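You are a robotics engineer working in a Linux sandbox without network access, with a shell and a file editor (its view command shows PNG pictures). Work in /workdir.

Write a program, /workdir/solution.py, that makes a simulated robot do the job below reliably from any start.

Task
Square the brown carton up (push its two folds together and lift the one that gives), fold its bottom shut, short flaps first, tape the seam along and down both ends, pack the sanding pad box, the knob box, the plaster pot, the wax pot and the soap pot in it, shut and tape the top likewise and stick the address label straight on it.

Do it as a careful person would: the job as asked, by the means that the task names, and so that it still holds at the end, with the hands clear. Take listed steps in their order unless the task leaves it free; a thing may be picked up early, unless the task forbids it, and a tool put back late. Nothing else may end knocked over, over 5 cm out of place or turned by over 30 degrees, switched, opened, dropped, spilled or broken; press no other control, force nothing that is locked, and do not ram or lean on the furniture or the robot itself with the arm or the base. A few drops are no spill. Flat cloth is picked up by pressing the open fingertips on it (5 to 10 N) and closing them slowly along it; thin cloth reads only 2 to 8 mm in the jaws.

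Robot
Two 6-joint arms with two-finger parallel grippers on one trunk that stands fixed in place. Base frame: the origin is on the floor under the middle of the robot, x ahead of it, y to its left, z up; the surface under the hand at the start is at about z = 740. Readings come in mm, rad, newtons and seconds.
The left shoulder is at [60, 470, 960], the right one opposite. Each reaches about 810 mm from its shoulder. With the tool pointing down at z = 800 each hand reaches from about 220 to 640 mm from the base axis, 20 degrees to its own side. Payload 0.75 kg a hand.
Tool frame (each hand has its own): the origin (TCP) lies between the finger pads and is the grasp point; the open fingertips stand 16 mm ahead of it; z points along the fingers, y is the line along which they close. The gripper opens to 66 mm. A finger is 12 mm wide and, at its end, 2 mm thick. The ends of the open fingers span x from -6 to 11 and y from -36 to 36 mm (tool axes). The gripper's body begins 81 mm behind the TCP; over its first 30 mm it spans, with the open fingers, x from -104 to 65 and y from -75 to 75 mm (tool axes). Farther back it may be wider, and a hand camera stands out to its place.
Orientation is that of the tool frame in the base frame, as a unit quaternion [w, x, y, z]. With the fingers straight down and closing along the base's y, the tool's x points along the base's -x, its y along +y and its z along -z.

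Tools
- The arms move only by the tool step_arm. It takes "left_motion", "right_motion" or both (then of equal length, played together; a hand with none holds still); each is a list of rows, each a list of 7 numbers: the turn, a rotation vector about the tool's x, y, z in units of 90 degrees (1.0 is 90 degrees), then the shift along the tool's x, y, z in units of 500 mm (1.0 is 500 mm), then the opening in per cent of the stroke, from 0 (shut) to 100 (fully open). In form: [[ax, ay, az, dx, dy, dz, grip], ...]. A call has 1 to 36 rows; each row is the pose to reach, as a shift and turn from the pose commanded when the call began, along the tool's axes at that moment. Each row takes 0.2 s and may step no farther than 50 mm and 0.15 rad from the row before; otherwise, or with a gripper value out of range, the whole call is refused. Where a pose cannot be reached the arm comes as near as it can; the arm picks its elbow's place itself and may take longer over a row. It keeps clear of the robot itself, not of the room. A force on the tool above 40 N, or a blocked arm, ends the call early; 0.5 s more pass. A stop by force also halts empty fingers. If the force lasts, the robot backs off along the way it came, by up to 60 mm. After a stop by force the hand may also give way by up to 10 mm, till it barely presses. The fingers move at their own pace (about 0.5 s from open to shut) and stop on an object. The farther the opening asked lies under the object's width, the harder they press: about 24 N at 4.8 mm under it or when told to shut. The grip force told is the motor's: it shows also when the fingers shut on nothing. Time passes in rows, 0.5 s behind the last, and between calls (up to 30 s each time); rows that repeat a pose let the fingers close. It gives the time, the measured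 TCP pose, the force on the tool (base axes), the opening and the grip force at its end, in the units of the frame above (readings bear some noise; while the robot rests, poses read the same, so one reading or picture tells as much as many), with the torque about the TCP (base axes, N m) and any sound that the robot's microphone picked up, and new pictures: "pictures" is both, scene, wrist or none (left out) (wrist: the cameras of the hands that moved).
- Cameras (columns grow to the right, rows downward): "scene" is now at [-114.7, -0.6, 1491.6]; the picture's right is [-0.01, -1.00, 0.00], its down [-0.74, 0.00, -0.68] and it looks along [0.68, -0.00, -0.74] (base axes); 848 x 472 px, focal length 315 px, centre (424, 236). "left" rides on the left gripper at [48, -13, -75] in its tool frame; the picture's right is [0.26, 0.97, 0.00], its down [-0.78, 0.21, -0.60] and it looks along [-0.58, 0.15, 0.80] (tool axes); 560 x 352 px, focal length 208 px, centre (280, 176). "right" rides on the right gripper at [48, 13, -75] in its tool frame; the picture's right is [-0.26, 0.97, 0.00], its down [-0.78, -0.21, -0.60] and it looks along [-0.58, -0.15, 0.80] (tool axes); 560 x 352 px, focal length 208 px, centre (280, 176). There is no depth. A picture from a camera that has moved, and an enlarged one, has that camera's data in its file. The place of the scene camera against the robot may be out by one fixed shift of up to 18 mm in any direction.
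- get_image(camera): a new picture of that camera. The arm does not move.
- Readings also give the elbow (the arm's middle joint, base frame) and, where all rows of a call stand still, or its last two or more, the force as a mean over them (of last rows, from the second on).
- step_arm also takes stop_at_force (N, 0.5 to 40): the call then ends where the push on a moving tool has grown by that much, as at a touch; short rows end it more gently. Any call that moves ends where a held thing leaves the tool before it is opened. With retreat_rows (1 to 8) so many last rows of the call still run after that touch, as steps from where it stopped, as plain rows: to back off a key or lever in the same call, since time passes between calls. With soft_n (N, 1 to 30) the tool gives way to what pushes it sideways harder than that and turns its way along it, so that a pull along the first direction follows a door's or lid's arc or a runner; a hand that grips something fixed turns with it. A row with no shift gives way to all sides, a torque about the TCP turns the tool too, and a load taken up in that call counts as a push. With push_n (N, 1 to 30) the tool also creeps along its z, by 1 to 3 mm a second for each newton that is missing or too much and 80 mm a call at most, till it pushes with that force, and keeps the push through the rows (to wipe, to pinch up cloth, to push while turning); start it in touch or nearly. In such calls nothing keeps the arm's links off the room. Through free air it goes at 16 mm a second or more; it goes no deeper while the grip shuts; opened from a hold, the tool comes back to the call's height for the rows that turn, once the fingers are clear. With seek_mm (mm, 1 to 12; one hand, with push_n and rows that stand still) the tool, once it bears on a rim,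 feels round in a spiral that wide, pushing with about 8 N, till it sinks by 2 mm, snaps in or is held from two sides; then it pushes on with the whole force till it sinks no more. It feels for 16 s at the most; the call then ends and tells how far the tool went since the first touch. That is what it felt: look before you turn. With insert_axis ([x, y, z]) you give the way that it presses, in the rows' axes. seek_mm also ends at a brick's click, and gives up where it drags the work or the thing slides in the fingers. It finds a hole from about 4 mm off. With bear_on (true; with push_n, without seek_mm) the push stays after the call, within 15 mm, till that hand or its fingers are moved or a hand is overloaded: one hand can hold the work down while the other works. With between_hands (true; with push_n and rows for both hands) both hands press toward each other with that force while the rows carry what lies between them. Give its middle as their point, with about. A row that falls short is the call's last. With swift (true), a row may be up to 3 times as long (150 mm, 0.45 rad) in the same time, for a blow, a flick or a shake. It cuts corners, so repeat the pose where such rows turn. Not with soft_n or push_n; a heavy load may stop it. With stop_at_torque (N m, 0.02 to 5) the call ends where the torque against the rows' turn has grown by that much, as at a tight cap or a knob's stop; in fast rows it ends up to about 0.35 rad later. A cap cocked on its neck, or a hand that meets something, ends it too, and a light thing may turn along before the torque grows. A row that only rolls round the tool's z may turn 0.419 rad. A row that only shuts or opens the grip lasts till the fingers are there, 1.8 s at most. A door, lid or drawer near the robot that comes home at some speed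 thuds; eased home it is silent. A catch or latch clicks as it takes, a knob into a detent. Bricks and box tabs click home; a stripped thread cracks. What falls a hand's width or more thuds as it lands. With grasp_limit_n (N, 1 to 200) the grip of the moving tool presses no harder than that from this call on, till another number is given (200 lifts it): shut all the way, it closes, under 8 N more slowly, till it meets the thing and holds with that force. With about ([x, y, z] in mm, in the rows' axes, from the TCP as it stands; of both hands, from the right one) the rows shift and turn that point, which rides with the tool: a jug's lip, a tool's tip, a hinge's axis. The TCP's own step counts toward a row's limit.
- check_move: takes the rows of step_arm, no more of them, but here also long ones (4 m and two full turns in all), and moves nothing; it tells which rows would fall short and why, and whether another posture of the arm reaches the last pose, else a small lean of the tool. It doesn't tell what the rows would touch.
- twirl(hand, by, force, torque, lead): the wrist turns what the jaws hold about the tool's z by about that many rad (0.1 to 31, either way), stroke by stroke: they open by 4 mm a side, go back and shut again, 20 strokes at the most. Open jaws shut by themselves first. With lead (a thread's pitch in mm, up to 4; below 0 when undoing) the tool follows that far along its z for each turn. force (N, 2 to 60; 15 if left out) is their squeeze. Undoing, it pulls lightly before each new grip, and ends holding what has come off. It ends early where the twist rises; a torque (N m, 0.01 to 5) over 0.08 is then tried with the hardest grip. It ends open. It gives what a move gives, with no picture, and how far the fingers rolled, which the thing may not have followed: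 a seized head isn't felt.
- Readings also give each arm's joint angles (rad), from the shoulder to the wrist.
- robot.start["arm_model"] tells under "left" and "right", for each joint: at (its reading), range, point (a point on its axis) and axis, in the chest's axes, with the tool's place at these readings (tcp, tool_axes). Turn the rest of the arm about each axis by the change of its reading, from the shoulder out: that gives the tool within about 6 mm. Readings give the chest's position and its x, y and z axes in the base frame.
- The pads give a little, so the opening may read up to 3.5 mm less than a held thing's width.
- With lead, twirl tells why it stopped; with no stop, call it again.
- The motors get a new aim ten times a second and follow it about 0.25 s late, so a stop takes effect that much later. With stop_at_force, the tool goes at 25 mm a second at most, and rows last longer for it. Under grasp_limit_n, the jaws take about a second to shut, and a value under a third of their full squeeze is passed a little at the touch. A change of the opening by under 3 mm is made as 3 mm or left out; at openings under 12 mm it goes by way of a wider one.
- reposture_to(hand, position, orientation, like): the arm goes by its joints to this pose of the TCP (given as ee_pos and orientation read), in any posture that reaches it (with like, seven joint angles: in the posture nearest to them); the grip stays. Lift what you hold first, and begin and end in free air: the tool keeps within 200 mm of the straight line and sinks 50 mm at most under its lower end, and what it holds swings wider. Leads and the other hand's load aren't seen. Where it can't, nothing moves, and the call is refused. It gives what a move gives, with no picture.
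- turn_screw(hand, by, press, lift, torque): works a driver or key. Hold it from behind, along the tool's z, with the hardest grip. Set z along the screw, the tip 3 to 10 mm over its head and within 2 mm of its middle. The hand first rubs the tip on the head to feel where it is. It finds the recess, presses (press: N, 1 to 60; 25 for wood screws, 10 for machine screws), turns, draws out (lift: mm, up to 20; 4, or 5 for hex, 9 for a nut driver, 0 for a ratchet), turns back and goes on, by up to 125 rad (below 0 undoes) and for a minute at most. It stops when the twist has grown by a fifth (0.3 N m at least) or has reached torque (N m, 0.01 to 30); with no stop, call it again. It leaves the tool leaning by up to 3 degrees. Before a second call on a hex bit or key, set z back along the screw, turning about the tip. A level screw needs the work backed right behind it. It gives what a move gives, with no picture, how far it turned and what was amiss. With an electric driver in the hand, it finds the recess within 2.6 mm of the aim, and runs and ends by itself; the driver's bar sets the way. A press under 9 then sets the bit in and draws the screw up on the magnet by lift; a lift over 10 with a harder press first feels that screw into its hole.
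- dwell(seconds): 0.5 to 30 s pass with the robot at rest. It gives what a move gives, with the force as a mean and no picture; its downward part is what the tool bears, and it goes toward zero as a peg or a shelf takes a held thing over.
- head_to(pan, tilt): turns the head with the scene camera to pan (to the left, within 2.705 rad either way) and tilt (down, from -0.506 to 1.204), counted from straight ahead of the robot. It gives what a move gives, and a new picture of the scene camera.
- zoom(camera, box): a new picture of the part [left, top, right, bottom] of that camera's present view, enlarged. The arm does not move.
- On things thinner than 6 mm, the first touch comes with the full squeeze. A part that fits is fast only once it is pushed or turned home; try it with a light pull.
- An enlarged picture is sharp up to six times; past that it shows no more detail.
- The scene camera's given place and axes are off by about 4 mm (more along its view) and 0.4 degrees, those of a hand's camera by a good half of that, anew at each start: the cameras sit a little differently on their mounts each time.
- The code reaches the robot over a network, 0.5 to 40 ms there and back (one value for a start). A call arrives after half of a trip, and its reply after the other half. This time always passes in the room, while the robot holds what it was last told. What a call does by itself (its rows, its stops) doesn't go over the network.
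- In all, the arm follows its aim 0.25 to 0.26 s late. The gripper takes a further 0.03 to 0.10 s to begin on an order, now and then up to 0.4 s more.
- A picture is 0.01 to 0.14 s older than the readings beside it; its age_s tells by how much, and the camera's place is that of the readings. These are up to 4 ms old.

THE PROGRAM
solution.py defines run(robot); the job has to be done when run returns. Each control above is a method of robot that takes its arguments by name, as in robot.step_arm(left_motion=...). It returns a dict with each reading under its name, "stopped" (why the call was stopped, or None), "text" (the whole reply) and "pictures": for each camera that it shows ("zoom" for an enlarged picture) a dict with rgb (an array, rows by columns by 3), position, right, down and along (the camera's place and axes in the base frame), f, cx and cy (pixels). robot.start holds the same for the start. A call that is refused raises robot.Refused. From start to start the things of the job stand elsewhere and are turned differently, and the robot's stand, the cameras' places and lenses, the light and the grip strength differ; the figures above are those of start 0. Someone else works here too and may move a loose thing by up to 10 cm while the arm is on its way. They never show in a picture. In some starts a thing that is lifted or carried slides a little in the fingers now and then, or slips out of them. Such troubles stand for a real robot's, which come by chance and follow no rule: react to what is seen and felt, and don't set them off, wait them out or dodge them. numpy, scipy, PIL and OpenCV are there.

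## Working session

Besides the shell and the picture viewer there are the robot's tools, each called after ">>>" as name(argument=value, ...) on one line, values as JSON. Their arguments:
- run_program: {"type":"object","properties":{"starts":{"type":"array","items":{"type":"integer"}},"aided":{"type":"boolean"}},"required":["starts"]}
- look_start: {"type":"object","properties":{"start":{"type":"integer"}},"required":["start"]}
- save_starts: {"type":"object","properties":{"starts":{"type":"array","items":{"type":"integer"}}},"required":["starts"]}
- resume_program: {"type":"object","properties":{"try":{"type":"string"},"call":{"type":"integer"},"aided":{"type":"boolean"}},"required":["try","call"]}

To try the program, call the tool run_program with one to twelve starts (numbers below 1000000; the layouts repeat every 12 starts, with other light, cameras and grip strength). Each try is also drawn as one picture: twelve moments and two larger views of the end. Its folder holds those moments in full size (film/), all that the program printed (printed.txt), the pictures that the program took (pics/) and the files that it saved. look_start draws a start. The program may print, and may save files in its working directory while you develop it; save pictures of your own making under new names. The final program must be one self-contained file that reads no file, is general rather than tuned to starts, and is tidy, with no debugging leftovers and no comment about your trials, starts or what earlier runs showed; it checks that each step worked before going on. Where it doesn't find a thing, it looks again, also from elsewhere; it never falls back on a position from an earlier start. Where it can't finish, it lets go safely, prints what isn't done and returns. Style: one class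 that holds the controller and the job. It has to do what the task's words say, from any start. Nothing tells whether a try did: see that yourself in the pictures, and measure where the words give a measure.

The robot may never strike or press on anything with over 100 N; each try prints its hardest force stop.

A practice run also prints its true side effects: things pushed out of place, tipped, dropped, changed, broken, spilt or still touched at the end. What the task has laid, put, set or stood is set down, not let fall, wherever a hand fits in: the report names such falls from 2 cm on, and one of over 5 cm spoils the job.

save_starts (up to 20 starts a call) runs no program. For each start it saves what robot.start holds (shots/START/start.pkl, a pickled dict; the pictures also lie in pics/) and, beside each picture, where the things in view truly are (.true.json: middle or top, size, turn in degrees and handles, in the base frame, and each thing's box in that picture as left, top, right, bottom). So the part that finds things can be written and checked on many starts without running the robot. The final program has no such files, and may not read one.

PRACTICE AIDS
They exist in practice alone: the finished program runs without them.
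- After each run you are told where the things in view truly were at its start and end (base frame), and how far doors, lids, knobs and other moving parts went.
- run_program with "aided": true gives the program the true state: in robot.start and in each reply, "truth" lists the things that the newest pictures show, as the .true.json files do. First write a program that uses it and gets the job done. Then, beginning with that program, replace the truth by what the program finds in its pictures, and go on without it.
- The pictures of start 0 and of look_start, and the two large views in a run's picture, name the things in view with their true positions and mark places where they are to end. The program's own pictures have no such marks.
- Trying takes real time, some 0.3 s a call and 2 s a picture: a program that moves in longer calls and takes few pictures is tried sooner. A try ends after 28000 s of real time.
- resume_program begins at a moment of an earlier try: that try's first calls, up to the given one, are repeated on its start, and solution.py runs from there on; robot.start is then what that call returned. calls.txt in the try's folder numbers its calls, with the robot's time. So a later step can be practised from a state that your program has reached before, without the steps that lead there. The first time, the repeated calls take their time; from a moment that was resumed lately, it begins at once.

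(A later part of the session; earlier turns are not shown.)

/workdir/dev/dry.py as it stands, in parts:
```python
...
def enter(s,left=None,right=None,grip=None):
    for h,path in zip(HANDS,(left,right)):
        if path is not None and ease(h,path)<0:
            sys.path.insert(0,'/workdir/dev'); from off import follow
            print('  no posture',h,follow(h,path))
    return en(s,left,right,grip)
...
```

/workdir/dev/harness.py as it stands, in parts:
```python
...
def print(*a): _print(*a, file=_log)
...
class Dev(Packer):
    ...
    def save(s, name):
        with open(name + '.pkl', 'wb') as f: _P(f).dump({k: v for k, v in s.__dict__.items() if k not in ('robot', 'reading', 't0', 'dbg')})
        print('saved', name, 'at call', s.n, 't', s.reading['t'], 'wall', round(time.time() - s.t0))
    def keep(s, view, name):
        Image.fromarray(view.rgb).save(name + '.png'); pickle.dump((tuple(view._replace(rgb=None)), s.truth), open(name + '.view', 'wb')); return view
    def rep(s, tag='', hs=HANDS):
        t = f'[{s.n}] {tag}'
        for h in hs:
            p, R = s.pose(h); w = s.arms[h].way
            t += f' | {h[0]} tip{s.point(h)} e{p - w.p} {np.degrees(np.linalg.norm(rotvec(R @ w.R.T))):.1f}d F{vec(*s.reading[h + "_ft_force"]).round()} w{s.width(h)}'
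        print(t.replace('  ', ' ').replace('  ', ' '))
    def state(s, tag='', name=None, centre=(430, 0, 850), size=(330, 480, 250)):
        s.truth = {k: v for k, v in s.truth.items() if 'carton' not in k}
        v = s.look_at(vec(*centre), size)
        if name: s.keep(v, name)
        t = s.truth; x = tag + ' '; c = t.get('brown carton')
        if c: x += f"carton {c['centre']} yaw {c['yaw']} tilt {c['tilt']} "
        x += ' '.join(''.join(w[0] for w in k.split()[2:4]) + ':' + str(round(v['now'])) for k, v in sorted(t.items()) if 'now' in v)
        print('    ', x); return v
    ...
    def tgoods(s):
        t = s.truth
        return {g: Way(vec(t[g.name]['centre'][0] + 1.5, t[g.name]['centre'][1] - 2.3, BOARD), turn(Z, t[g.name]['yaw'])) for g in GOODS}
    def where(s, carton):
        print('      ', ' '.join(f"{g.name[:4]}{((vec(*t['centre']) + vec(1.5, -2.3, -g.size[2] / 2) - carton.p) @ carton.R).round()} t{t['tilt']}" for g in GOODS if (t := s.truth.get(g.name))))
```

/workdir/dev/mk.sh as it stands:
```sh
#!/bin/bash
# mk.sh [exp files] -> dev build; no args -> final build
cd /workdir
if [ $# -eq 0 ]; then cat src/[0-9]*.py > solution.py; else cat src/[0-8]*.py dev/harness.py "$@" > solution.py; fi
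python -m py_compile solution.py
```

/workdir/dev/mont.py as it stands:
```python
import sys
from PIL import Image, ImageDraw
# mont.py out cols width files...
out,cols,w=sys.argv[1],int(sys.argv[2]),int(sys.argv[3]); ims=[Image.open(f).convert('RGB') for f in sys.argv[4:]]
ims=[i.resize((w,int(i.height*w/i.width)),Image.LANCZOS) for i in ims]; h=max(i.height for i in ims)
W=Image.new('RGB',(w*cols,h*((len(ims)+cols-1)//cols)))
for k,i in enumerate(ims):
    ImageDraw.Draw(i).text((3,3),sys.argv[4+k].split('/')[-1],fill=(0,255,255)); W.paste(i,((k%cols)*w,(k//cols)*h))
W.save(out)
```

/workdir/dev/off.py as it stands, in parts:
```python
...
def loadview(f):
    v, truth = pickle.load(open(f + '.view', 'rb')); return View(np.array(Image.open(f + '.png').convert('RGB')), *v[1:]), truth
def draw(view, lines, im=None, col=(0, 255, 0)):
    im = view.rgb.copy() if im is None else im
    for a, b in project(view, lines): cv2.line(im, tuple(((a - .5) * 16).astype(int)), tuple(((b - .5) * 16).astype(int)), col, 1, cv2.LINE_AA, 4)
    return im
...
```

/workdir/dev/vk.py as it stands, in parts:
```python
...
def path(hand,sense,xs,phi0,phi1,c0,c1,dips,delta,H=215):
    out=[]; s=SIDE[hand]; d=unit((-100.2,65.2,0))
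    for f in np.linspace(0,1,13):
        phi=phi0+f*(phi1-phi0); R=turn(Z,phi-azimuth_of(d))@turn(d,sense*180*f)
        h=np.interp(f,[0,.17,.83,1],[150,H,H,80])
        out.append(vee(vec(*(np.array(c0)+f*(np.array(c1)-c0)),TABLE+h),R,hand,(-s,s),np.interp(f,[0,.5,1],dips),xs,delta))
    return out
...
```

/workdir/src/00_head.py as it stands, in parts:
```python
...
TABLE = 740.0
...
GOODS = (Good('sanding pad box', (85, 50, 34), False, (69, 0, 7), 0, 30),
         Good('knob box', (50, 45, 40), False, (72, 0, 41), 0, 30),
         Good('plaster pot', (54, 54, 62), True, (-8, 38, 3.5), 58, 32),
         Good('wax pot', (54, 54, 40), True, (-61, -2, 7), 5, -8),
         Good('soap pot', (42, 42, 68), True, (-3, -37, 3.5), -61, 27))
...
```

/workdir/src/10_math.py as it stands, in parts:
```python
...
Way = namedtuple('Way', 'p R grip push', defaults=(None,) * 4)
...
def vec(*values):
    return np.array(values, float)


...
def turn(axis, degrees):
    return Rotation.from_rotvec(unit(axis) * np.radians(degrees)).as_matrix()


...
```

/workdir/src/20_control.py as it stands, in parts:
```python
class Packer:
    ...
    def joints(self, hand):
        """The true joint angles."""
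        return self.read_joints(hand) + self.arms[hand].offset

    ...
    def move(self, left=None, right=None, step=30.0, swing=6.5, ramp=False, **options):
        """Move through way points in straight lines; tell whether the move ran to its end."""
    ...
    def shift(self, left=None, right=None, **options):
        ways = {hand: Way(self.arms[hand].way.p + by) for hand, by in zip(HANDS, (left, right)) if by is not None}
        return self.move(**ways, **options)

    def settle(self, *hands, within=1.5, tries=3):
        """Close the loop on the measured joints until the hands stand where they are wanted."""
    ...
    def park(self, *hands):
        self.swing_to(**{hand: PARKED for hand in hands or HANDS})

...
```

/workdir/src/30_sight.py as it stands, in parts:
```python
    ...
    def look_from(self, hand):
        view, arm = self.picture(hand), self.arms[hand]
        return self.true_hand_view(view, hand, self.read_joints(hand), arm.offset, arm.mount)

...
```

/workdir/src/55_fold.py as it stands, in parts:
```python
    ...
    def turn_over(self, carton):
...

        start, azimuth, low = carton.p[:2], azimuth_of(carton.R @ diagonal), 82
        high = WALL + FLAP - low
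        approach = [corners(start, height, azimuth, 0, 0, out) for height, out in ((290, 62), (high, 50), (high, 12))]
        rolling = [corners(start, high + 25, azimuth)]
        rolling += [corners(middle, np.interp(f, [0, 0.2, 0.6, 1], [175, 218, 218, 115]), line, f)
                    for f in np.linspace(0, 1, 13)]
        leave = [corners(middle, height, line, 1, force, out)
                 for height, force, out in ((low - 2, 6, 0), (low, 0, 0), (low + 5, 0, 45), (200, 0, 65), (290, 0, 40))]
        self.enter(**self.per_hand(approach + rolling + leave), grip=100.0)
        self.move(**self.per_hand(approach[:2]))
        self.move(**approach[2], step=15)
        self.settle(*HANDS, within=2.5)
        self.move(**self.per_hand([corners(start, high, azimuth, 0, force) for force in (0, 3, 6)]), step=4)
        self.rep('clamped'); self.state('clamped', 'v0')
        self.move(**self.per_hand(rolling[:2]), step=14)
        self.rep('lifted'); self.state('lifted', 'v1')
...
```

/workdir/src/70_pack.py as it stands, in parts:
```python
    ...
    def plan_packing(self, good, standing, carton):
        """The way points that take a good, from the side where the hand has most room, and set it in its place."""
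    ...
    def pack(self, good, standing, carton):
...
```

```bash
cd /workdir; r=$(ls -d runs/*|tail -1); cat $r/log.txt; rm -f tmp/m.png; python dev/mont.py tmp/m.png 3 520 $r/v[0-4].png $r/r[01].png $r/v9.png
```

```text
[177] clamped | l tip[347.5 62.1 843.8] e[ 2.6 2.3 -2.1] 0.9d F[-6. 12. 4.] w65.9 | r tip[ 442.2 -165.3 846.1] e[ 3.6 -4. 0.1] 0.8d F[ 9. -7. -5.] w65.9
     clamped carton [341.0, -120.0, 876.0] yaw -34.0 tilt 90 bw:92 fb:90 ft:1 lb:90 lt:0 lw:88 rb:90 rw:88
[179] lifted | l tip[385.2 103.4 910.4] e[ 0.1 1. -4.6] 1.3d F[-3. 9. -5.] w65.9 | r tip[ 438.2 -136.3 916. ] e[ 3.1 -3.9 1. ] 0.4d F[ 8. -9. -3.] w65.9
     lifted carton [346.0, -74.0, 946.0] yaw -44.0 tilt 91 bw:92 fb:90 ft:1 lb:90 lt:0 lw:88 rb:90 rw:88
[181] half | l tip[384.7 102.5 954.9] e[-0.4 0.1 -3. ] 0.6d F[-8. 9. 1.] w65.9 | r tip[ 431.8 -131. 957.2] e[-3. 1.4 -0.8] 0.5d F[ -3. -10. 1.] w65.9
     half carton [384.0, -63.0, 881.0] yaw -78.0 tilt 34 bt:-1 bw:92 lb:90 lt:0 lw:88 rb:90 rt:0 rw:88
[183] over | l tip[388.6 103.8 853.5] e[ 3.5 1.4 -1.4] 0.4d F[1. 9. 1.] w65.9 | r tip[ 437.1 -133.8 853.4] e[ 2.1 -1.5 -1.7] 0.6d F[10. -6. -4.] w65.9
     over carton [493.0, -42.0, 822.0] yaw -112.0 tilt 91 bt:-1 bw:92 ft:1 lb:90 lt:0 lw:88 rb:90 rt:0 rw:88
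[185] down | l tip[390. 102.8 825.5] e[4.7 0.4 5.3] 1.2d F[-5. 13. 10.] w65.9 | r tip[ 437.8 -135. 824.1] e[ 2.7 -2.7 4.1] 0.8d F[ -2. -13. 7.] w65.9
     down carton [493.0, -43.0, 793.0] yaw -112.0 tilt 90 bt:-1 bw:92 ft:1 lb:90 lt:0 lw:88 rb:90 rt:0 rw:88
[193] regripped | l tip[450.7 98.9 897.1] e[-1.3 -0.4 1.1] 0.4d F[ 2. -0. 4.] w2.2 | r tip[ 367.9 -129.7 893.8] e[-0. -0.4 -2.2] 0.4d F[0. 1. 2.] w2.6
     regripped carton [490.0, -43.0, 793.0] yaw -112.0 tilt 90 bt:-1 bw:92 ft:1 lb:90 lt:0 lw:88 rb:90 rt:0 rw:88
[196] down | l tip[316.7 48.1 897.2] e[-0.1 -0.2 2.2] 0.4d F[2. 0. 4.] w2.2 | r tip[ 503.5 -109.9 893.8] e[ 0.3 -1.7 -1.2] 0.3d F[1. 0. 3.] w2.6
     down carton [464.0, 40.0, 793.0] yaw -42.0 tilt 90 bt:-1 ft:1 lb:90 lt:0 lw:88 rb:90 rt:0 rw:88
     end carton [464.0, 40.0, 793.0] yaw -42.0 tilt 90 
       only [464.0, 40.0, 793.0] -42.0
saved up at call 201 t 337.6 wall 97
```

View /workdir/tmp/m.png

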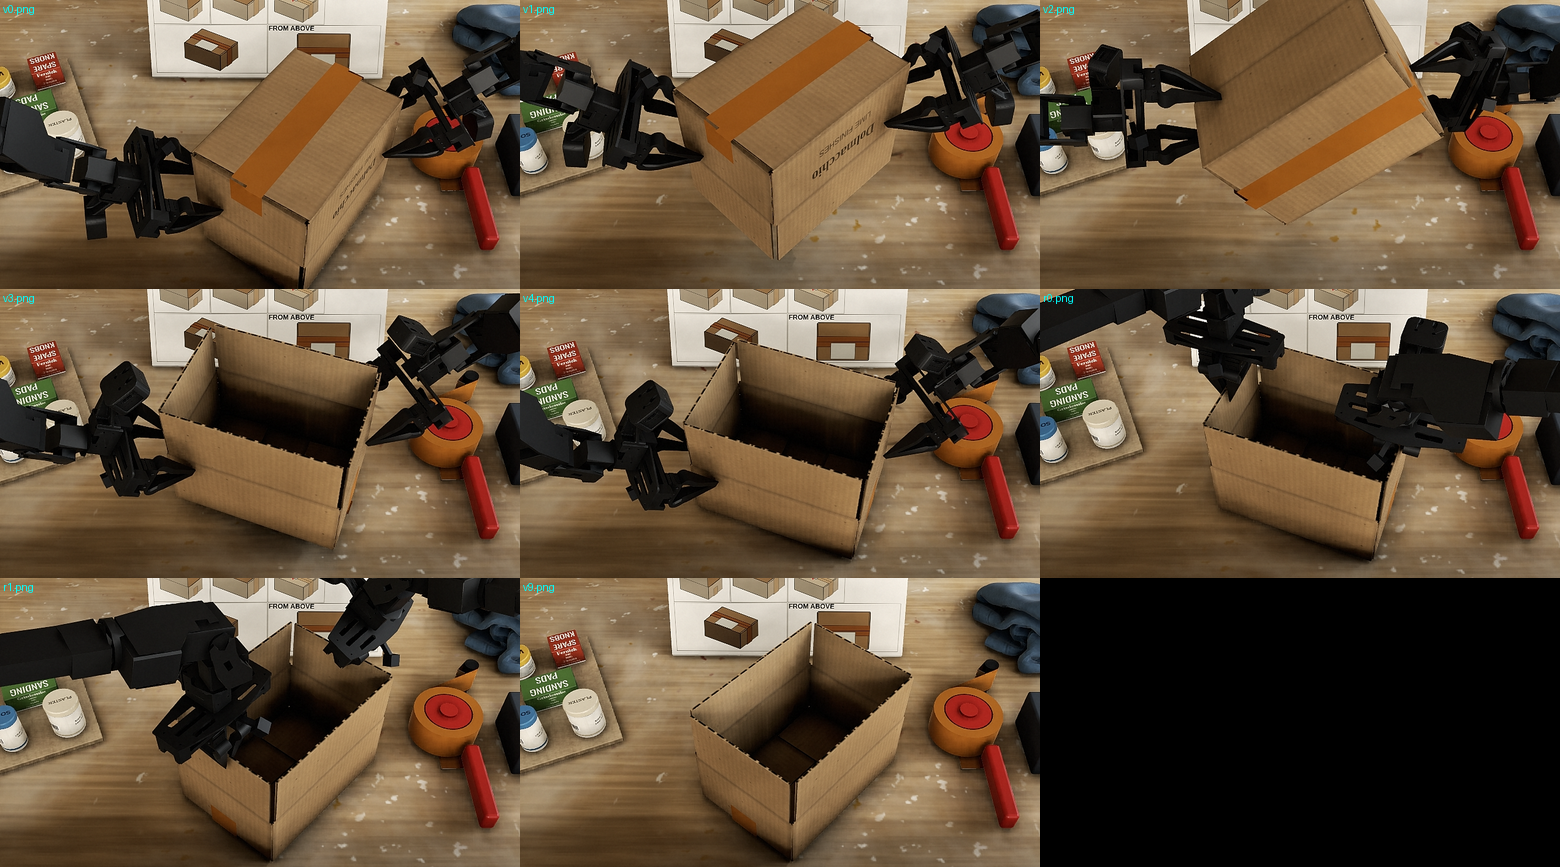

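```bash
cd /workdir; sed -i 's/((low - 2, 6, 0), (low, 0, 0)/((low + 1, 6, 0), (low + 2, 0, 0)/' src/55_fold.py
cat > dev/e1.py <<'EOF'
def run(robot):
    b=Dev(robot,'049_start6/up'); OBST['carton']=((407,-27),-42,(247,177,188),0); OBST['gun']=((470,-290),0,(130,160,56),1)
    carton=Way(vec(407.5,-26.8,TABLE),turn(Z,-42))
    standing=b.tgoods()
    for g in GOODS:
        b.pack(g,standing,carton); standing.pop(g)
        if not DRY: b.state('out','b'+g.name[:4],carton.p+100*Z,(250,250,200)); b.where(carton)
    b.park('left'); b.state('end','v9'); DRY or b.where(carton); b.save('packed')
EOF
dev/mk.sh dev/e1.py; python dev/dry.py
```

```text
sanding pad box az -66 [array([ -2.,  41.,  91.,  41.,  45., -97.]), array([ 58.,  34.,  67., -18.,  38.,  26.]), array([ 56.,  60.,  51., -11.,  40.,  20.])]
knob box az -66 [array([ -1.,  58.,  54.,  32.,  60., -82.]), array([ 57.,  34.,  66., -17.,  39.,  25.]), array([ 56.,  57.,  49., -10.,  45.,  19.])]
plaster pot az 39 [array([ 32.,  32., 103., -46.,  44., 105.]), array([ 65.,  30.,  67., -40.,  69.,  94.]), array([ 62.,  55.,  57., -35.,  65.,  93.])]
wax pot az 114 [array([ -2.,  54.,  56.,   8.,  67., 109.]), array([58., 31., 59., -1., 84., 20.]), array([56., 60., 46.,  3., 82., 18.])]
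soap pot az -156 [array([   4.,   41.,   80.,   13.,   83., -156.]), array([ 53.,  26.,  70.,  22.,  55., -61.]), array([ 51.,  52.,  61.,  27.,  53., -65.])]
dry ok t 123 calls 56 {'left': [-30, -35, 130, 0, 85, 0], 'right': [-30, -35, 130, 0, 85, 0]}
```

>>> resume_program(try="049_start6", call=201, aided=true)

```text
start 6: the program crashed; ended at 497 s after 117 calls; force stops 6, the hardest at 52 N; side effects: parcel soap is still touched; parcel wax was dropped, not set down; wax pot was let fall 7 cm into its place; picture: runs/050_start6/film.png
truly, at the start (base frame, mm): brown carton middle [435.0, 80.0, 742.0], turned -90.0 degrees; sanding pad box middle [567.0, 392.0, 766.0], turned 114.0 degrees; brown carton inside top [390.0, 80.0, 828.0], turned -90.0 degrees; knob box middle [665.0, 388.0, 769.0], turned 114.0 degrees; plaster pot middle [502.0, 317.0, 780.0], turned 114.0 degrees; wax pot middle [630.0, 466.0, 769.0], turned 114.0 degrees; soap pot middle [467.0, 396.0, 783.0], turned 114.0 degrees; address label middle [439.0, -445.0, 815.0], turned -90.0 degrees; brown carton back bottom flap middle [341.0, -90.0, 752.0], turned to 0.0 degrees (shut 90.0, open 0.0); brown carton back wall middle [435.0, -90.0, 752.0], turned to 178.0 degrees (shut 90.0, open 0.0); brown carton front bottom flap middle [341.0, 80.0, 742.0], turned to 0.0 degrees (shut 90.0, open 0.0); brown carton left bottom flap middle [345.0, 115.0, 749.0], turned to 0.0 degrees (shut 90.0, open 0.0); brown carton back top flap middle [529.0, -90.0, 752.0], turned to 0.0 degrees (shut 90.0, open 0.0); brown carton left wall middle [435.0, 115.0, 749.0], turned to 2.0 degrees (shut 90.0, open 0.0); brown carton front top flap middle [529.0, 80.0, 742.0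], turned to 0.0 degrees (shut 90.0, open 0.0); brown carton left top flap middle [525.0, 115.0, 749.0], turned to 0.0 degrees (shut 90.0, open 0.0)
truly, at the end (base frame, mm): brown carton middle [373.0, -90.0, 792.0], turned -34.0 degrees; sanding pad box middle [387.0, -196.0, 764.0], turned 146.0 degrees; brown carton inside top [324.0, -162.0, 748.0], turned -34.0 degrees; knob box middle [654.0, 405.0, 769.0], turned 119.0 degrees; plaster pot middle [428.0, 9.0, 771.0], turned 91.0 degrees; wax pot middle [348.0, -29.0, 760.0], turned -37.0 degrees; soap pot middle [385.0, -52.0, 813.0], turned 166.0 degrees; address label middle [439.0, -445.0, 815.0], turned -90.0 degrees; brown carton front top flap middle [369.0, -96.0, 886.0], turned to 10.1 degrees (shut 90.0, open 0.0); brown carton front bottom flap middle [348.0, -126.0, 742.0], turned to 89.8 degrees (shut 90.0, open 0.0); brown carton left bottom flap middle [262.0, -119.0, 746.0], turned to 89.7 degrees (shut 90.0, open 0.0); brown carton left wall middle [226.0, -96.0, 793.0], turned to 87.7 degrees (shut 90.0, open 0.0); brown carton left top flap middle [226.0, -96.0, 883.0], turned to 0.1 degrees (shut 90.0, open 0.0); brown carton right bottom flap middle [391.0, -209.0, 746.0], turned to 89.7 degrees (shut 90.0, open 0.0); brown carton right wall middle [428.0, -232.0, 793.0], turned to 87.7 degrees (shut 90.0, open 0.0); brown carton right top flap middle [428.0, -232.0, 883.0], turned to 0.1 degrees (shut 90.0, open 0.0)
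truly, parts that move: brown carton back bottom flap turns from 90 (shut) to 0 (open) degrees: 0 at the start, 0 to 90.2 on the way, 89.8 at the end; brown carton back wall turns from 90 (shut) to 0 (open) degrees: 178 at the start, 92.3 to 178 on the way, 92.3 at the end; brown carton front bottom flap turns from 90 (shut) to 0 (open) degrees: 0 at the start, 0 to 89.9 on the way, 89.8 at the end; brown carton left bottom flap turns from 90 (shut) to 0 (open) degrees: 0 at the start, 0 to 89.9 on the way, 89.7 at the end; brown carton back top flap turns from 90 (shut) to 0 (open) degrees: 0 at the start, -0.6 to 0 on the way, -0.5 at the end; brown carton left wall turns from 90 (shut) to 0 (open) degrees: 2 at the start, 2 to 87.7 on the way, 87.7 at the end; brown carton front top flap turns from 90 (shut) to 0 (open) degrees: 0 at the start, 0 to 21.3 on the way, 10.1 at the end; brown carton left top flap turns from 90 (shut) to 0 (open) degrees: 0 at the start, 0 to 0.5 on the way, 0.1 at the end
Traceback (most recent call last):
  File "solution.py", line 962, in run
    b.pack(g,standing,carton); standing.pop(g)
    ~~~~~~^^^^^^^^^^^^^^^^^^^
  File "solution.py", line 878, in pack
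    self.move(left=Way(grip=min(100.0, (width + 9) / 0.66)))
    ~~~~~~~~~^^^^^^^^^^^^^^^^^^^^^^^^^^^^^^^^^^^^^^^^^^^^^^^
  File "solution.py", line 277, in move
    reply = self.call('step_arm', **motions, **options)
  File "solution.py", line 902, in call
    o = Packer.call(s, control, **k); s.n += 1; s.note(o)
  File "solution.py", line 196, in call
    reply = getattr(self.robot, control)(**arguments)
Refused: row 1 steps farther than a row can; nothing moved
```

```bash
cd /workdir; r=$(ls -d runs/*|tail -1); cat $r/log.txt; rm -f tmp/m.png; python dev/mont.py tmp/m.png 4 400 $r/a{sand,knob,plas,wax\ ,soap}.png $r/v9.png $r/w{sand,knob,plas,wax\ ,soap}.png
```

```text
sanding pad box az -66 [array([ -2.,  41.,  91.,  41.,  45., -97.]), array([ 58.,  34.,  67., -18.,  38.,  26.]), array([ 56.,  60.,  51., -11.,  40.,  20.])]
[208] gripped | l tip[569.2 388.5 762.4] e[ 0.6 -1.1 -0.6] 0.6d F[-1. 1. 5.] w47.7
     in carton [464.0, 40.0, 793.0] yaw -42.0 tilt 90 bb:90 bt:-1 bw:92 fb:90 ft:1 rb:90 rt:0 rw:88
[219] down | l tip[461.3 -72.6 763.6] e[2.4 0.4 2.6] 0.5d F[-2. 5. 3.] w47.7
     out carton [464.0, 40.0, 793.0] yaw -42.0 tilt 90 fb:90 ft:1 lb:90 lt:0 lw:88 rt:0
       sand[73.  2.  7.] t0 knob[-84. 480.   9.] t0 plas[-157.  318.    9.] t0 wax [-162.  514.    9.] t0 soap[-236.  353.    9.] t0
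knob box az -66 [array([ -1.,  58.,  54.,  32.,  60., -82.]), array([ 57.,  34.,  66., -17.,  39.,  25.]), array([ 56.,  57.,  49., -10.,  45.,  19.])]
   [231] STOPPED stopped in row 1 (left hand): the force on the tool passed its limit at 40 N (the readings are from after the stop); the commanded pose is now the measured one
[232] gripped | l tip[677.1 379.8 792.1] e[ 1.9 -1.2 -0.8] 0.8d F[-11. -0. 19.] w0.0
     in carton [412.0, -64.0, 793.0] yaw -42.0 tilt 90 bt:-1 fb:90 ft:2 lb:90 lt:0 rb:90 rt:0 rw:88
   [240] STOPPED stopped in row 1 (left hand): the force on the tool passed its limit at 40 N (the readings are from after the stop); the commanded pose is now the measured one
[241] down | l tip[468.4 -93.5 861.3] e[ 6.8 -16.8 60.4] 7.6d F[ 0. 2. 36.] w0.0
   [242] STOPPED stopped in row 1 (left hand): the force on the tool passed its limit at 46 N (the readings are from after the stop); the commanded pose is now the measured one
     out carton [382.0, -85.0, 792.0] yaw -37.0 tilt 90 bt:-1 bw:92 ft:1 rt:0
       sand[ 100. -137.    7.] t0 knob[-103.  485.    9.] t0 plas[-157.  318.    9.] t0 wax [-162.  514.    9.] t0 soap[-236.  353.    9.] t0
plaster pot az 39 [array([ 32.,  32., 103., -46.,  44., 105.]), array([ 65.,  30.,  67., -40.,  69.,  94.]), array([ 62.,  55.,  57., -35.,  65.,  93.])]
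[255] gripped | l tip[503.1 315.7 789.1] e[-0.4 1. -0.9] 0.7d F[-1. 0. 3.] w52.5
     in carton [382.0, -85.0, 792.0] yaw -37.0 tilt 90 fb:90 ft:1 lb:90 lt:0 lw:88 rb:90 rt:0 rw:88
[266] down | l tip[427.3 6.6 785.3] e[ 0.3 -0.2 0.8] 0.2d F[-1. 3. 1.] w52.5
     out carton [373.0, -87.0, 792.0] yaw -34.0 tilt 90 bt:0 bw:92 ft:2 lt:0 rt:0
       sand[  99. -139.    7.] t0 knob[-103.  485.    9.] t0 plas[-6. 40.  0.] t0 wax [-162.  514.    9.] t0 soap[-236.  353.    9.] t0
wax pot az 114 [array([ -2.,  54.,  56.,   8.,  67., 109.]), array([58., 31., 59., -1., 84., 20.]), array([56., 60., 46.,  3., 82., 18.])]
[282] gripped | l tip[630.9 463.4 766.3] e[-0.5 -0.3 -1.7] 0.6d F[ 3. -0. -1.] w52.8
     in carton [373.0, -87.0, 792.0] yaw -34.0 tilt 90 bb:90 fb:90 ft:2 lb:90 lt:0 lw:88 rb:90 rt:0
   [289] STOPPED stopped in row 1 (left hand): the force on the tool passed its limit at 52 N (the readings are from after the stop); the commanded pose is now the measured one
   [290] STOPPED stopped in row 16 (left hand): the force on the tool passed its limit at 41 N (the readings are from after the stop); the commanded pose is now the measured one
[290] down | l tip[351.8 -26.2 827.6] e[0. 0. 0.] 0.0d F[-2. 2. 2.] w52.8
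     out carton [373.0, -90.0, 792.0] yaw -34.0 tilt 90 bt:0 bw:92 rt:0 rw:88
       sand[ 101. -140.    7.] t0 knob[-103.  485.    9.] t0 plas[-6. 40.  0.] t0 wax [-40. -42.   0.] t0 soap[-236.  353.    9.] t0
soap pot az -156 [array([   4.,   41.,   80.,   13.,   83., -156.]), array([ 53.,  26.,  70.,  22.,  55., -61.]), array([ 51.,  52.,  61.,  27.,  53., -65.])]
[306] gripped | l tip[467.8 393.8 795.2] e[-0.6 0.1 -0.8] 0.2d F[-2. -0. -1.] w40.6
     in carton [373.0, -90.0, 792.0] yaw -34.0 tilt 90 bt:0 fb:90 ft:10 lb:90 lt:0 lw:88 rt:0 rw:88
   [317] STOPPED stopped in row 1 (left hand): the force on the tool passed its limit at 40 N (the readings are from after the stop); the commanded pose is now the measured one
[317] down | l tip[386.4 -60.9 818.2] e[0. 0. 0.] 0.0d F[-0. 1. 3.] w41.6Traceback (most recent call last):
  File "/workdir/dev/mont.py", line 4, in <module>
    out,cols,w=sys.argv[1],int(sys.argv[2]),int(sys.argv[3]); ims=[Image.open(f).convert('RGB') for f in sys.argv[4:]]
                                                                   ~~~~~~~~~~^^^
    fp = builtins.open(filename, "rb")
FileNotFoundError: [Errno 2] No such file or directory: 'runs/050_start6/v9.png'
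```

View /workdir/tmp/m.png

```text
The path /workdir/tmp/m.png does not exist. Please provide a valid path.
```

```bash
cd /workdir; r=runs/050_start6; python dev/mont.py tmp/m.png 3 520 $r/a{sand,plas}.png $r/bsand.png $r/w{sand,knob,plas,wax\ ,soap}.png; sed -n 22,34p $r/calls.txt | cut -c1-200
```

```text
22 25.0 s get_image
23 28.4 s step_arm
24 28.4 s get_image
25 28.4 s get_image
26 30.8 s step_arm
27 30.8 s get_image
28 30.8 s get_image
29 35.2 s step_arm
30 46.1 s zoom
31 51.0 s step_arm
32 52.5 s step_arm
33 53.2 s step_arm
34 54.0 s step_arm
```

View /workdir/tmp/m.png

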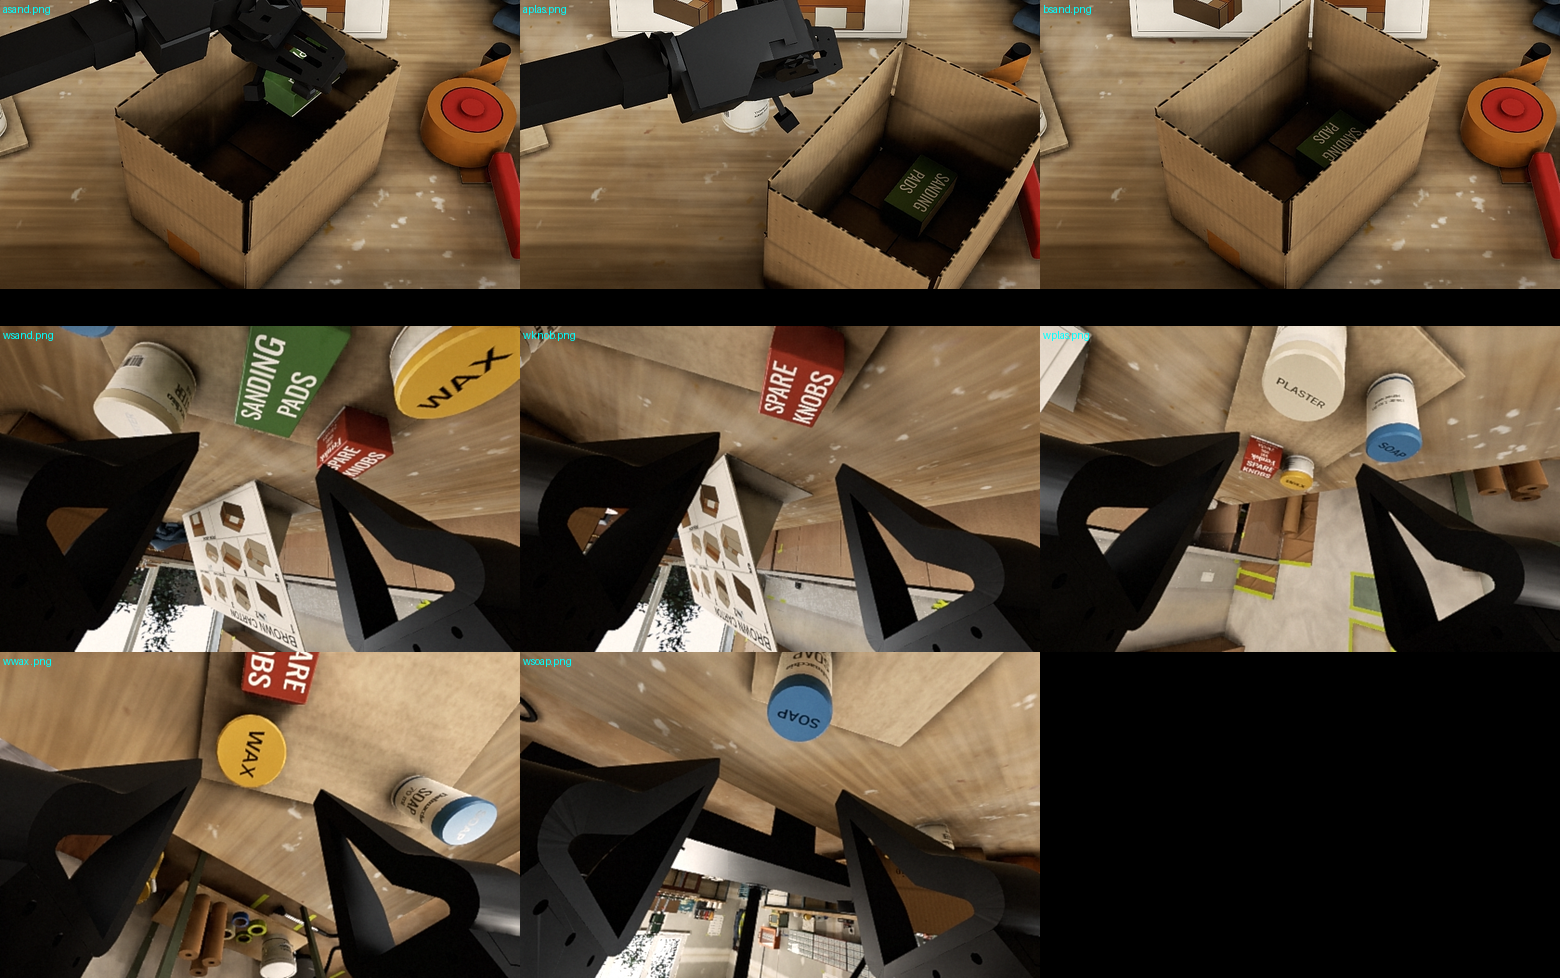

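```bash
cd /workdir; cat src/30_sight.py src/40_find.py; cat > dev/ov.py <<'EOF'
import sys; sys.path.insert(0,'/workdir/dev'); from off import *
def boxlines(c,yaw,s):
    R=turn(Z,yaw); V=[vec(*c)+R@(vec(*k)*vec(*s)/2) for k in product((-1,1),repeat=3)]
    return np.array([(V[i],V[j]) for i in range(8) for j in range(i) if bin(i^j).count('1')==1])
if __name__=='__main__':
  for i,f in enumerate(sys.argv[1:]):
    v,t=loadview(f); im=v.rgb.copy()
    for g in GOODS:
        if g.name in t: draw(v,boxlines(vec(*t[g.name]['centre'])+vec(1.5,-2.3,0),t[g.name]['yaw'],g.size),im)
    print(t['knob box'])
    Image.fromarray(im).save(f'tmp/o{i}.png')
EOF
python dev/ov.py runs/050_start6/w{sand,knob}; python dev/mont.py tmp/m.png 2 780 tmp/o0.png tmp/o1.png
```

```text
    # ---------------------------------------------------------------- cameras and calibration

    def picture(self, camera, box=None):
        """A new picture with the camera's place as the robot reads it."""
        if box is None:
            data = self.call('get_image', camera=camera)['pictures'][camera]
        else:
            data = self.call('zoom', camera=camera, box=[int(b) for b in box])['pictures']['zoom']
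        return self.view_of(data)

    @staticmethod
    def view_of(data):
        axes = np.array([data[name] for name in ('right', 'down', 'along')], float).T
        return View(data['rgb'], vec(*data['position']), axes, data['f'], vec(data['cx'], data['cy']))

    @staticmethod
    def true_scene_view(view, error):
        return view._replace(origin=view.origin + error[:3], axes=from_rotvec(error[3:]) @ view.axes)

    @staticmethod
    def true_hand_view(view, hand, q, offset, mount):
        (p0, R0), (p1, R1) = forward(hand, q), forward(hand, q + offset)
        return view._replace(origin=p1 + R1 @ ((view.origin - p0) @ R0 + mount[:3]),
                             axes=R1 @ from_rotvec(mount[3:]) @ R0.T @ view.axes)

    def box_round(self, points):
        """The part of the scene camera's picture that holds these points."""
        height, width = self.overview.rgb.shape[:2]
        pixels = project(self.true_scene_view(self.overview, self.scene_error), points)
        low, high = pixels.min(0), pixels.max(0)
        size = np.minimum(max(*((high - low) / (width, height)), 1 / 6), 1) * vec(width, height)
        corner = np.clip((low + high - size) / 2, 0, (width, height) - size)
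        return np.r_[corner, corner + size]

    def look_at(self, centre, size):
        """An enlarged picture of the space of this size round centre, by the scene camera."""
        corners = centre + np.array(list(product((-0.5, 0.5), repeat=3))) * size
        return self.true_scene_view(self.picture('scene', self.box_round(corners)), self.scene_error)

    def look_from(self, hand):
        view, arm = self.picture(hand), self.arms[hand]
        return self.true_hand_view(view, hand, self.read_joints(hand), arm.offset, arm.mount)

    @staticmethod
    def texture(view, ground):
        """The fine pattern that a view shows at a grid of points, and where it is not hidden by the robot."""
        rgb = sample(view.rgb, project(view, ground))
        seen = cv2.morphologyEx(np.uint8((rgb[..., 0] > 45) & (rgb[..., 0] >= rgb[..., 2])),
                                cv2.MORPH_CLOSE, np.ones((7, 7)))
        grey = np.log(rgb.mean(-1, dtype=np.float32) + 25)
        return cv2.GaussianBlur(grey, (0, 0), 1) - cv2.GaussianBlur(grey, (0, 0), 5), seen

    def match_patches(self, view, ground, pattern, known, reach):
        """Pairs of a pixel in a hand's view and the point of the map that looks the same."""
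        half = 16
        own, seen = self.texture(view, ground)
        usable = cv2.erode(seen, np.ones((2 * half + 5,) * 2)) & known
        edge, pixels, points = half + reach, [], []
        for i, j in np.argwhere(usable[edge:-edge:18, edge:-edge:18]) * 18 + edge:
            likeness = cv2.matchTemplate(pattern[i - edge:i + edge + 1, j - edge:j + edge + 1],
                                         own[i - half:i + half + 1, j - half:j + half + 1], cv2.TM_CCOEFF_NORMED)
            a, b = np.unravel_index(likeness.argmax(), likeness.shape)
            if likeness[a, b] < 0.55 or min(a, b) < 1 or max(a, b) >= 2 * reach:
                continue
            lines = np.array([likeness[a - 1:a + 2, b], likeness[a, b - 1:b + 2]])
            sharpness = 2 * lines[:, 1] - lines[:, 0] - lines[:, 2]
            if sharpness.min() > 0.03:
                pixels.append(project(view, ground[i, j]))
                points.append(ground[i + a - reach, j + b - reach]
                              + np.r_[(lines[:, 2] - lines[:, 0]) / (2 * sharpness), 0])
        return np.reshape(pixels, (-1, 2)), np.reshape(points, (-1, 3))

    def table_map(self, tiles, error):
        """A map of the table with a point per mm: the points, their pattern, and where that is known."""
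        views = [self.true_scene_view(tile, error) for tile in tiles]
        ground = np.stack(np.broadcast_arrays(*np.ogrid[200:760, -620:620], TABLE), -1)
        flat = self.find_flat(views[0])
        if flat is not None:
            u, w, _ = np.moveaxis((ground - flat.p) @ flat.R, -1, 0)
            inside = (np.abs(w) < 135) & (u > -120) & (u < 291)
            ground[inside, 2] += np.interp(u[inside], [-120, 50], [7.5, 13.5])
        pattern, known = np.zeros(ground.shape[:2], np.float32), np.zeros(ground.shape[:2], np.uint8)
        for view in views:
            own, seen = self.texture(view, ground)
            seen = cv2.erode(seen, np.ones((25, 25)))
            pattern, known = np.where(seen, own, pattern), known | seen
        return ground, pattern, known

    def fit_errors(self, tiles, shots):
        """The errors of the scene camera, the joints and the hand cameras that make all views agree."""
        spread = np.r_[[12] * 3, [0.012] * 3, np.tile(np.r_[[0.04] * 6, [2] * 3, [0.004] * 3], 2)]

        def hand_view(x, hand, q, view):
            offset, mount = (x * spread)[6:].reshape(2, 2, 6)[HANDS.index(hand)]
            return self.true_hand_view(view, hand, q, offset, mount)

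        def misfit(x, pairs):
            scene = self.true_scene_view(tiles[0], (x * spread)[:6])
            return np.concatenate([project(hand_view(x, *shot), cast(scene, theirs, z)) - pixels
                                   for shot, pixels, theirs, z in pairs])

        x = np.zeros(len(spread))
        for reach, scales in ((45, np.geomspace(15, 1.5, 10)), (12, np.geomspace(2, 0.5, 6)), (5, [0.3] * 6)):
            ground, pattern, known = self.table_map(tiles, (x * spread)[:6])
            scene, pairs = self.true_scene_view(tiles[0], (x * spread)[:6]), []
            for shot in shots:
                pixels, points = self.match_patches(hand_view(x, *shot), ground, pattern, known, reach)
                pairs.append((shot, pixels, project(scene, points), points[:, 2]))
            for scale in scales:
                errors = misfit(x, pairs)
                weight = np.repeat(1 / np.hypot(scale, np.linalg.norm(errors, axis=1)), 2)
                slopes = np.stack([(misfit(x + d, pairs) - errors).ravel() for d in np.eye(len(x)) * 1e-4], 1) * 1e4
                slopes *= weight[:, None]
                x = x - np.linalg.solve(slopes.T @ slopes + 4 * np.eye(len(x)),
                                        slopes.T @ (errors.ravel() * weight) + 4 * x)
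        agreeing = [(np.linalg.norm(misfit(x, [pair]), axis=1) < 1).sum() for pair in pairs]
        self.dbg = slopes, spread, pairs, x, misfit
        return x * spread, np.reshape(agreeing, (-1, 2))

    def calibrate(self):
        """Measure how the readings are off, by comparing the hands' views of the table with the head's."""
        self.park()
        self.overview = self.view_of(self.call('head_to', pan=0.0, tilt=0.88)['pictures']['scene'])
        for _ in range(3):
            tiles = [self.look_at(vec(x, y, TABLE), size) for x, y, size in (
                (450, 0, (480, 640, 0)), (360, 340, (280, 400, 0)), (360, -340, (280, 400, 0)),
                (360, 0, (280, 400, 0)), (610, 0, (280, 500, 0)))]
            shots = []
            for q in CALIBRATION_POSES:
                self.swing_to(q, q, grip=100.0)
                shots += [(hand, self.read_joints(hand), self.picture(hand)) for hand in HANDS]
            self.park()
            errors, agreeing = self.fit_errors(tiles, shots)
            if (agreeing > 25).sum(0).min() >= 5:
                self.scene_error = errors[:6]
                for hand, (offset, mount) in zip(HANDS, errors[6:].reshape(2, 2, 6)):
                    arm = self.arms[hand]
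                    arm.offset, arm.mount, arm.q = offset, mount, arm.q + offset
                    arm.way = Way(*forward(hand, arm.q), arm.grip, np.zeros(3))
                return
        raise Trouble('the cameras could not be calibrated')

    # ---------------------------------------------------------------- finding things

    @staticmethod
    def edge_field(view, faint=0.03):
        """For each pixel the doubled direction of its edge, of length near one where the edge is clear."""
        image = cv2.GaussianBlur(np.log(view.rgb.astype(np.float32) + 30), (0, 0), 1)
        gx, gy = (cv2.Sobel(image, cv2.CV_32F, *order) / 8 for order in ((1, 0), (0, 1)))
        xx, yy, xy = (gx * gx).mean(-1), (gy * gy).mean(-1), (gx * gy).mean(-1)
        return np.stack([yy - xx, -2 * xy], -1) / (xx + yy + faint ** 2)[..., None]

    @staticmethod
    def edge_scores(view, field, lines):
        """How well each line (guesses by lines by two ends) runs along an edge: about 0 to 1."""
        ends = project(view, lines)
        start, run = ends[:, :, 0], ends[:, :, 1] - ends[:, :, 0]
        pixels = start[:, :, None] + run[:, :, None] * np.linspace(0.06, 0.94, 10)[:, None]
        values = sample(field, pixels.reshape(len(lines), -1, 2)).reshape(pixels.shape).mean(2)
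        doubled = 2 * np.arctan2(run[..., 1], run[..., 0])
        return values[..., 0] * np.cos(doubled) + values[..., 1] * np.sin(doubled)

    def fit_lines(self, view, lines, guess, reach, yaw_reach, faint=0.03):
        """The place and yaw near a guess at which a model's lines run along edges, and their scores."""
        field, size = self.edge_field(view, faint), np.ptp(lines[..., :2].reshape(-1, 2), axis=0).max()
        pixel = np.linalg.norm(guess.p - view.origin) / view.f
        best, spans = vec(*guess.p[:2], azimuth_of(guess.R[:, 0])), vec(reach, reach, yaw_reach)
        for step in (6.0, 2.0, 0.7):
            steps = vec(step, step, np.degrees(2 * step / size))
            grids = [b + np.arange(-(r // s), r // s + 1) * s for b, r, s in zip(best, spans, steps)]
            places = np.array(list(product(grids[0], grids[1], [guess.p[2]])))
            blurred = cv2.GaussianBlur(field, (0, 0), max(0.5 * step / pixel, 0.8))
            scores = np.array([self.edge_scores(view, blurred, lines @ turn(Z, yaw).T + places[:, None, None]).mean(1)
                               for yaw in grids[2]])
            i, j = np.unravel_index(scores.argmax(), scores.shape)
            best, spans = vec(*places[j, :2], grids[2][i]), 1.7 * steps
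        pose = Way(vec(*best[:2], guess.p[2]), turn(Z, best[2]))
        return pose, self.edge_scores(view, blurred, (lines @ pose.R.T + pose.p)[None])[0]

    def find_flat(self, view):
        """The flat carton: the middle of its lowest long wall, with x towards the right fold."""
        lines = []
        for w in (-1, 1):
            short = [(-117.5, 55 * w, 7.5), (-117.5, 131 * w, 7.5), (47.5, 131 * w, 13.5), (47.5, 55 * w, 13.5)]
            long = [(52.5, 55 * w, 13.5), (52.5, 135 * w, 13.5), (287.5, 135 * w, 13.5), (287.5, 55 * w, 13.5)]
            lines += [*zip(short, short[1:]), *zip(long, long[1:])]
        middle = vec(85, 0, 0)
        pose, scores = self.fit_lines(view, np.array(lines) - middle, Way(vec(440, 0, TABLE), turn(Z, -90)), 150, 35)
        return Way(pose.p - pose.R @ middle, pose.R) if scores.mean() > 0.4 else None

{'name': 'knob box', 'centre': [665.0, 388.0, 769.0], 'size': [50.0, 45.0, 40.0], 'yaw': 114.0, 'tilt': 0, 'foot_top_z': [749.0, 789.0]}
{'name': 'knob box', 'centre': [665.0, 388.0, 769.0], 'size': [50.0, 45.0, 40.0], 'yaw': 114.0, 'tilt': 0, 'foot_top_z': [749.0, 789.0]}
```

View /workdir/tmp/m.png

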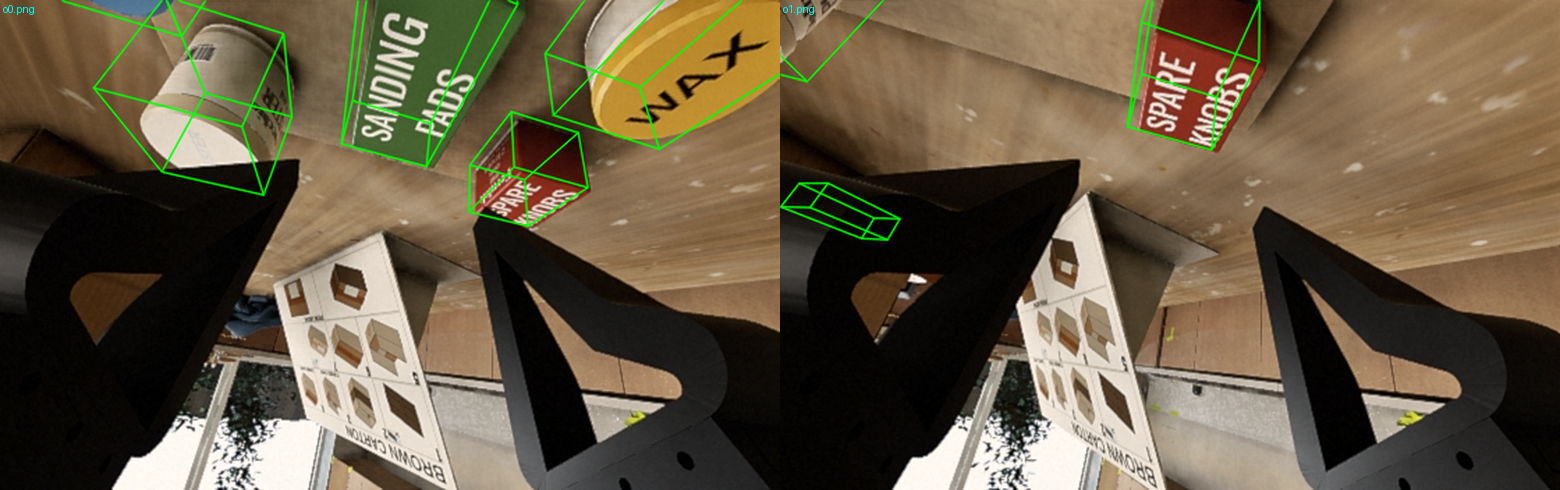

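```bash
cd /workdir; sed -n 218,236p runs/050_start6/calls.txt; cat runs/050_start6/printed.txt | head; ls runs/050_start6/film; cat > dev/e1.py <<'EOF'
def run(robot):
    b=Dev(robot,'049_start6/up')
    carton=Way(vec(407.5,-26.8,TABLE),turn(Z,-42))
    standing=b.tgoods(); standing.pop(GOODS[0]); g=GOODS[1]
    width, path, inside = b.plan_packing(g, standing, carton)
    print(path[2])
    b.enter(left=path, grip=100.0); b.move(left=path[1]); b.rep('above',['left']); b.settle('left'); b.rep('settled',['left']); print(b.arms['left'].bias*1000)
    for i in range(5):
        b.shift(left=-15*Z); b.rep(i,['left']); print(np.degrees(b.joints('left')), np.degrees(b.arms['left'].q))
        if i>1: DRY or b.keep(b.look_from('left'),f'w{i}'); b.state('',f's{i}',standing[g].p+40*Z,(200,200,150))
EOF
dev/mk.sh dev/e1.py; python dev/dry.py
```

```text
218 359.7 s step_arm
219 360.8 s step_arm
220 362.4 s step_arm
221 364.7 s step_arm
222 368.2 s step_arm
223 368.2 s zoom
224 370.3 s step_arm
225 371.4 s step_arm
226 372.1 s step_arm
227 372.1 s get_image
228 372.1 s get_image
229 373.8 s step_arm
230 374.5 s step_arm
231 375.6 s step_arm
232 376.8 s step_arm
233 381.7 s step_arm
234 383.1 s step_arm
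235 383.8 s step_arm
236 384.5 s step_arm
Traceback (most recent call last):
  File "solution.py", line 962, in run
    b.pack(g,standing,carton); standing.pop(g)
    ~~~~~~^^^^^^^^^^^^^^^^^^^
  File "solution.py", line 878, in pack
    self.move(left=Way(grip=min(100.0, (width + 9) / 0.66)))
00_287s.png
01_304s.png
02_320s.png
03_338s.png
04_358s.png
05_377s.png
06_377s.png
07_399s.png
08_421s.png
09_449s.png
10_474s.png
11_497s.png
Way(p=array([664. , 391.4, 782.9]), R=array([[-0.4,  0.9,  0.2],
       [ 0.8,  0.4, -0.5],
       [-0.5,  0. , -0.9]]), grip=None, push=None)
[0. 0. 0. 0. 0. 0.]
[ -1.3  52.5  52.9  30.5  65.4 -78. ] [ -1.3  52.5  52.9  30.5  65.4 -78. ]
[ -1.3  53.7  53.6  30.9  63.8 -79. ] [ -1.3  53.7  53.6  30.9  63.8 -79. ]
[ -1.3  55.   54.   31.4  62.3 -80. ] [ -1.3  55.   54.   31.4  62.3 -80. ]
[ -1.3  56.4  54.3  31.9  60.9 -81. ] [ -1.3  56.4  54.3  31.9  60.9 -81. ]
[ -1.3  57.9  54.3  32.3  59.6 -82. ] [ -1.3  57.9  54.3  32.3  59.6 -82. ]
dry ok t 8 calls 7 {'left': [-1, 58, 54, 32, 60, -82], 'right': [-30, -35, 130, 0, 85, 0]}
```

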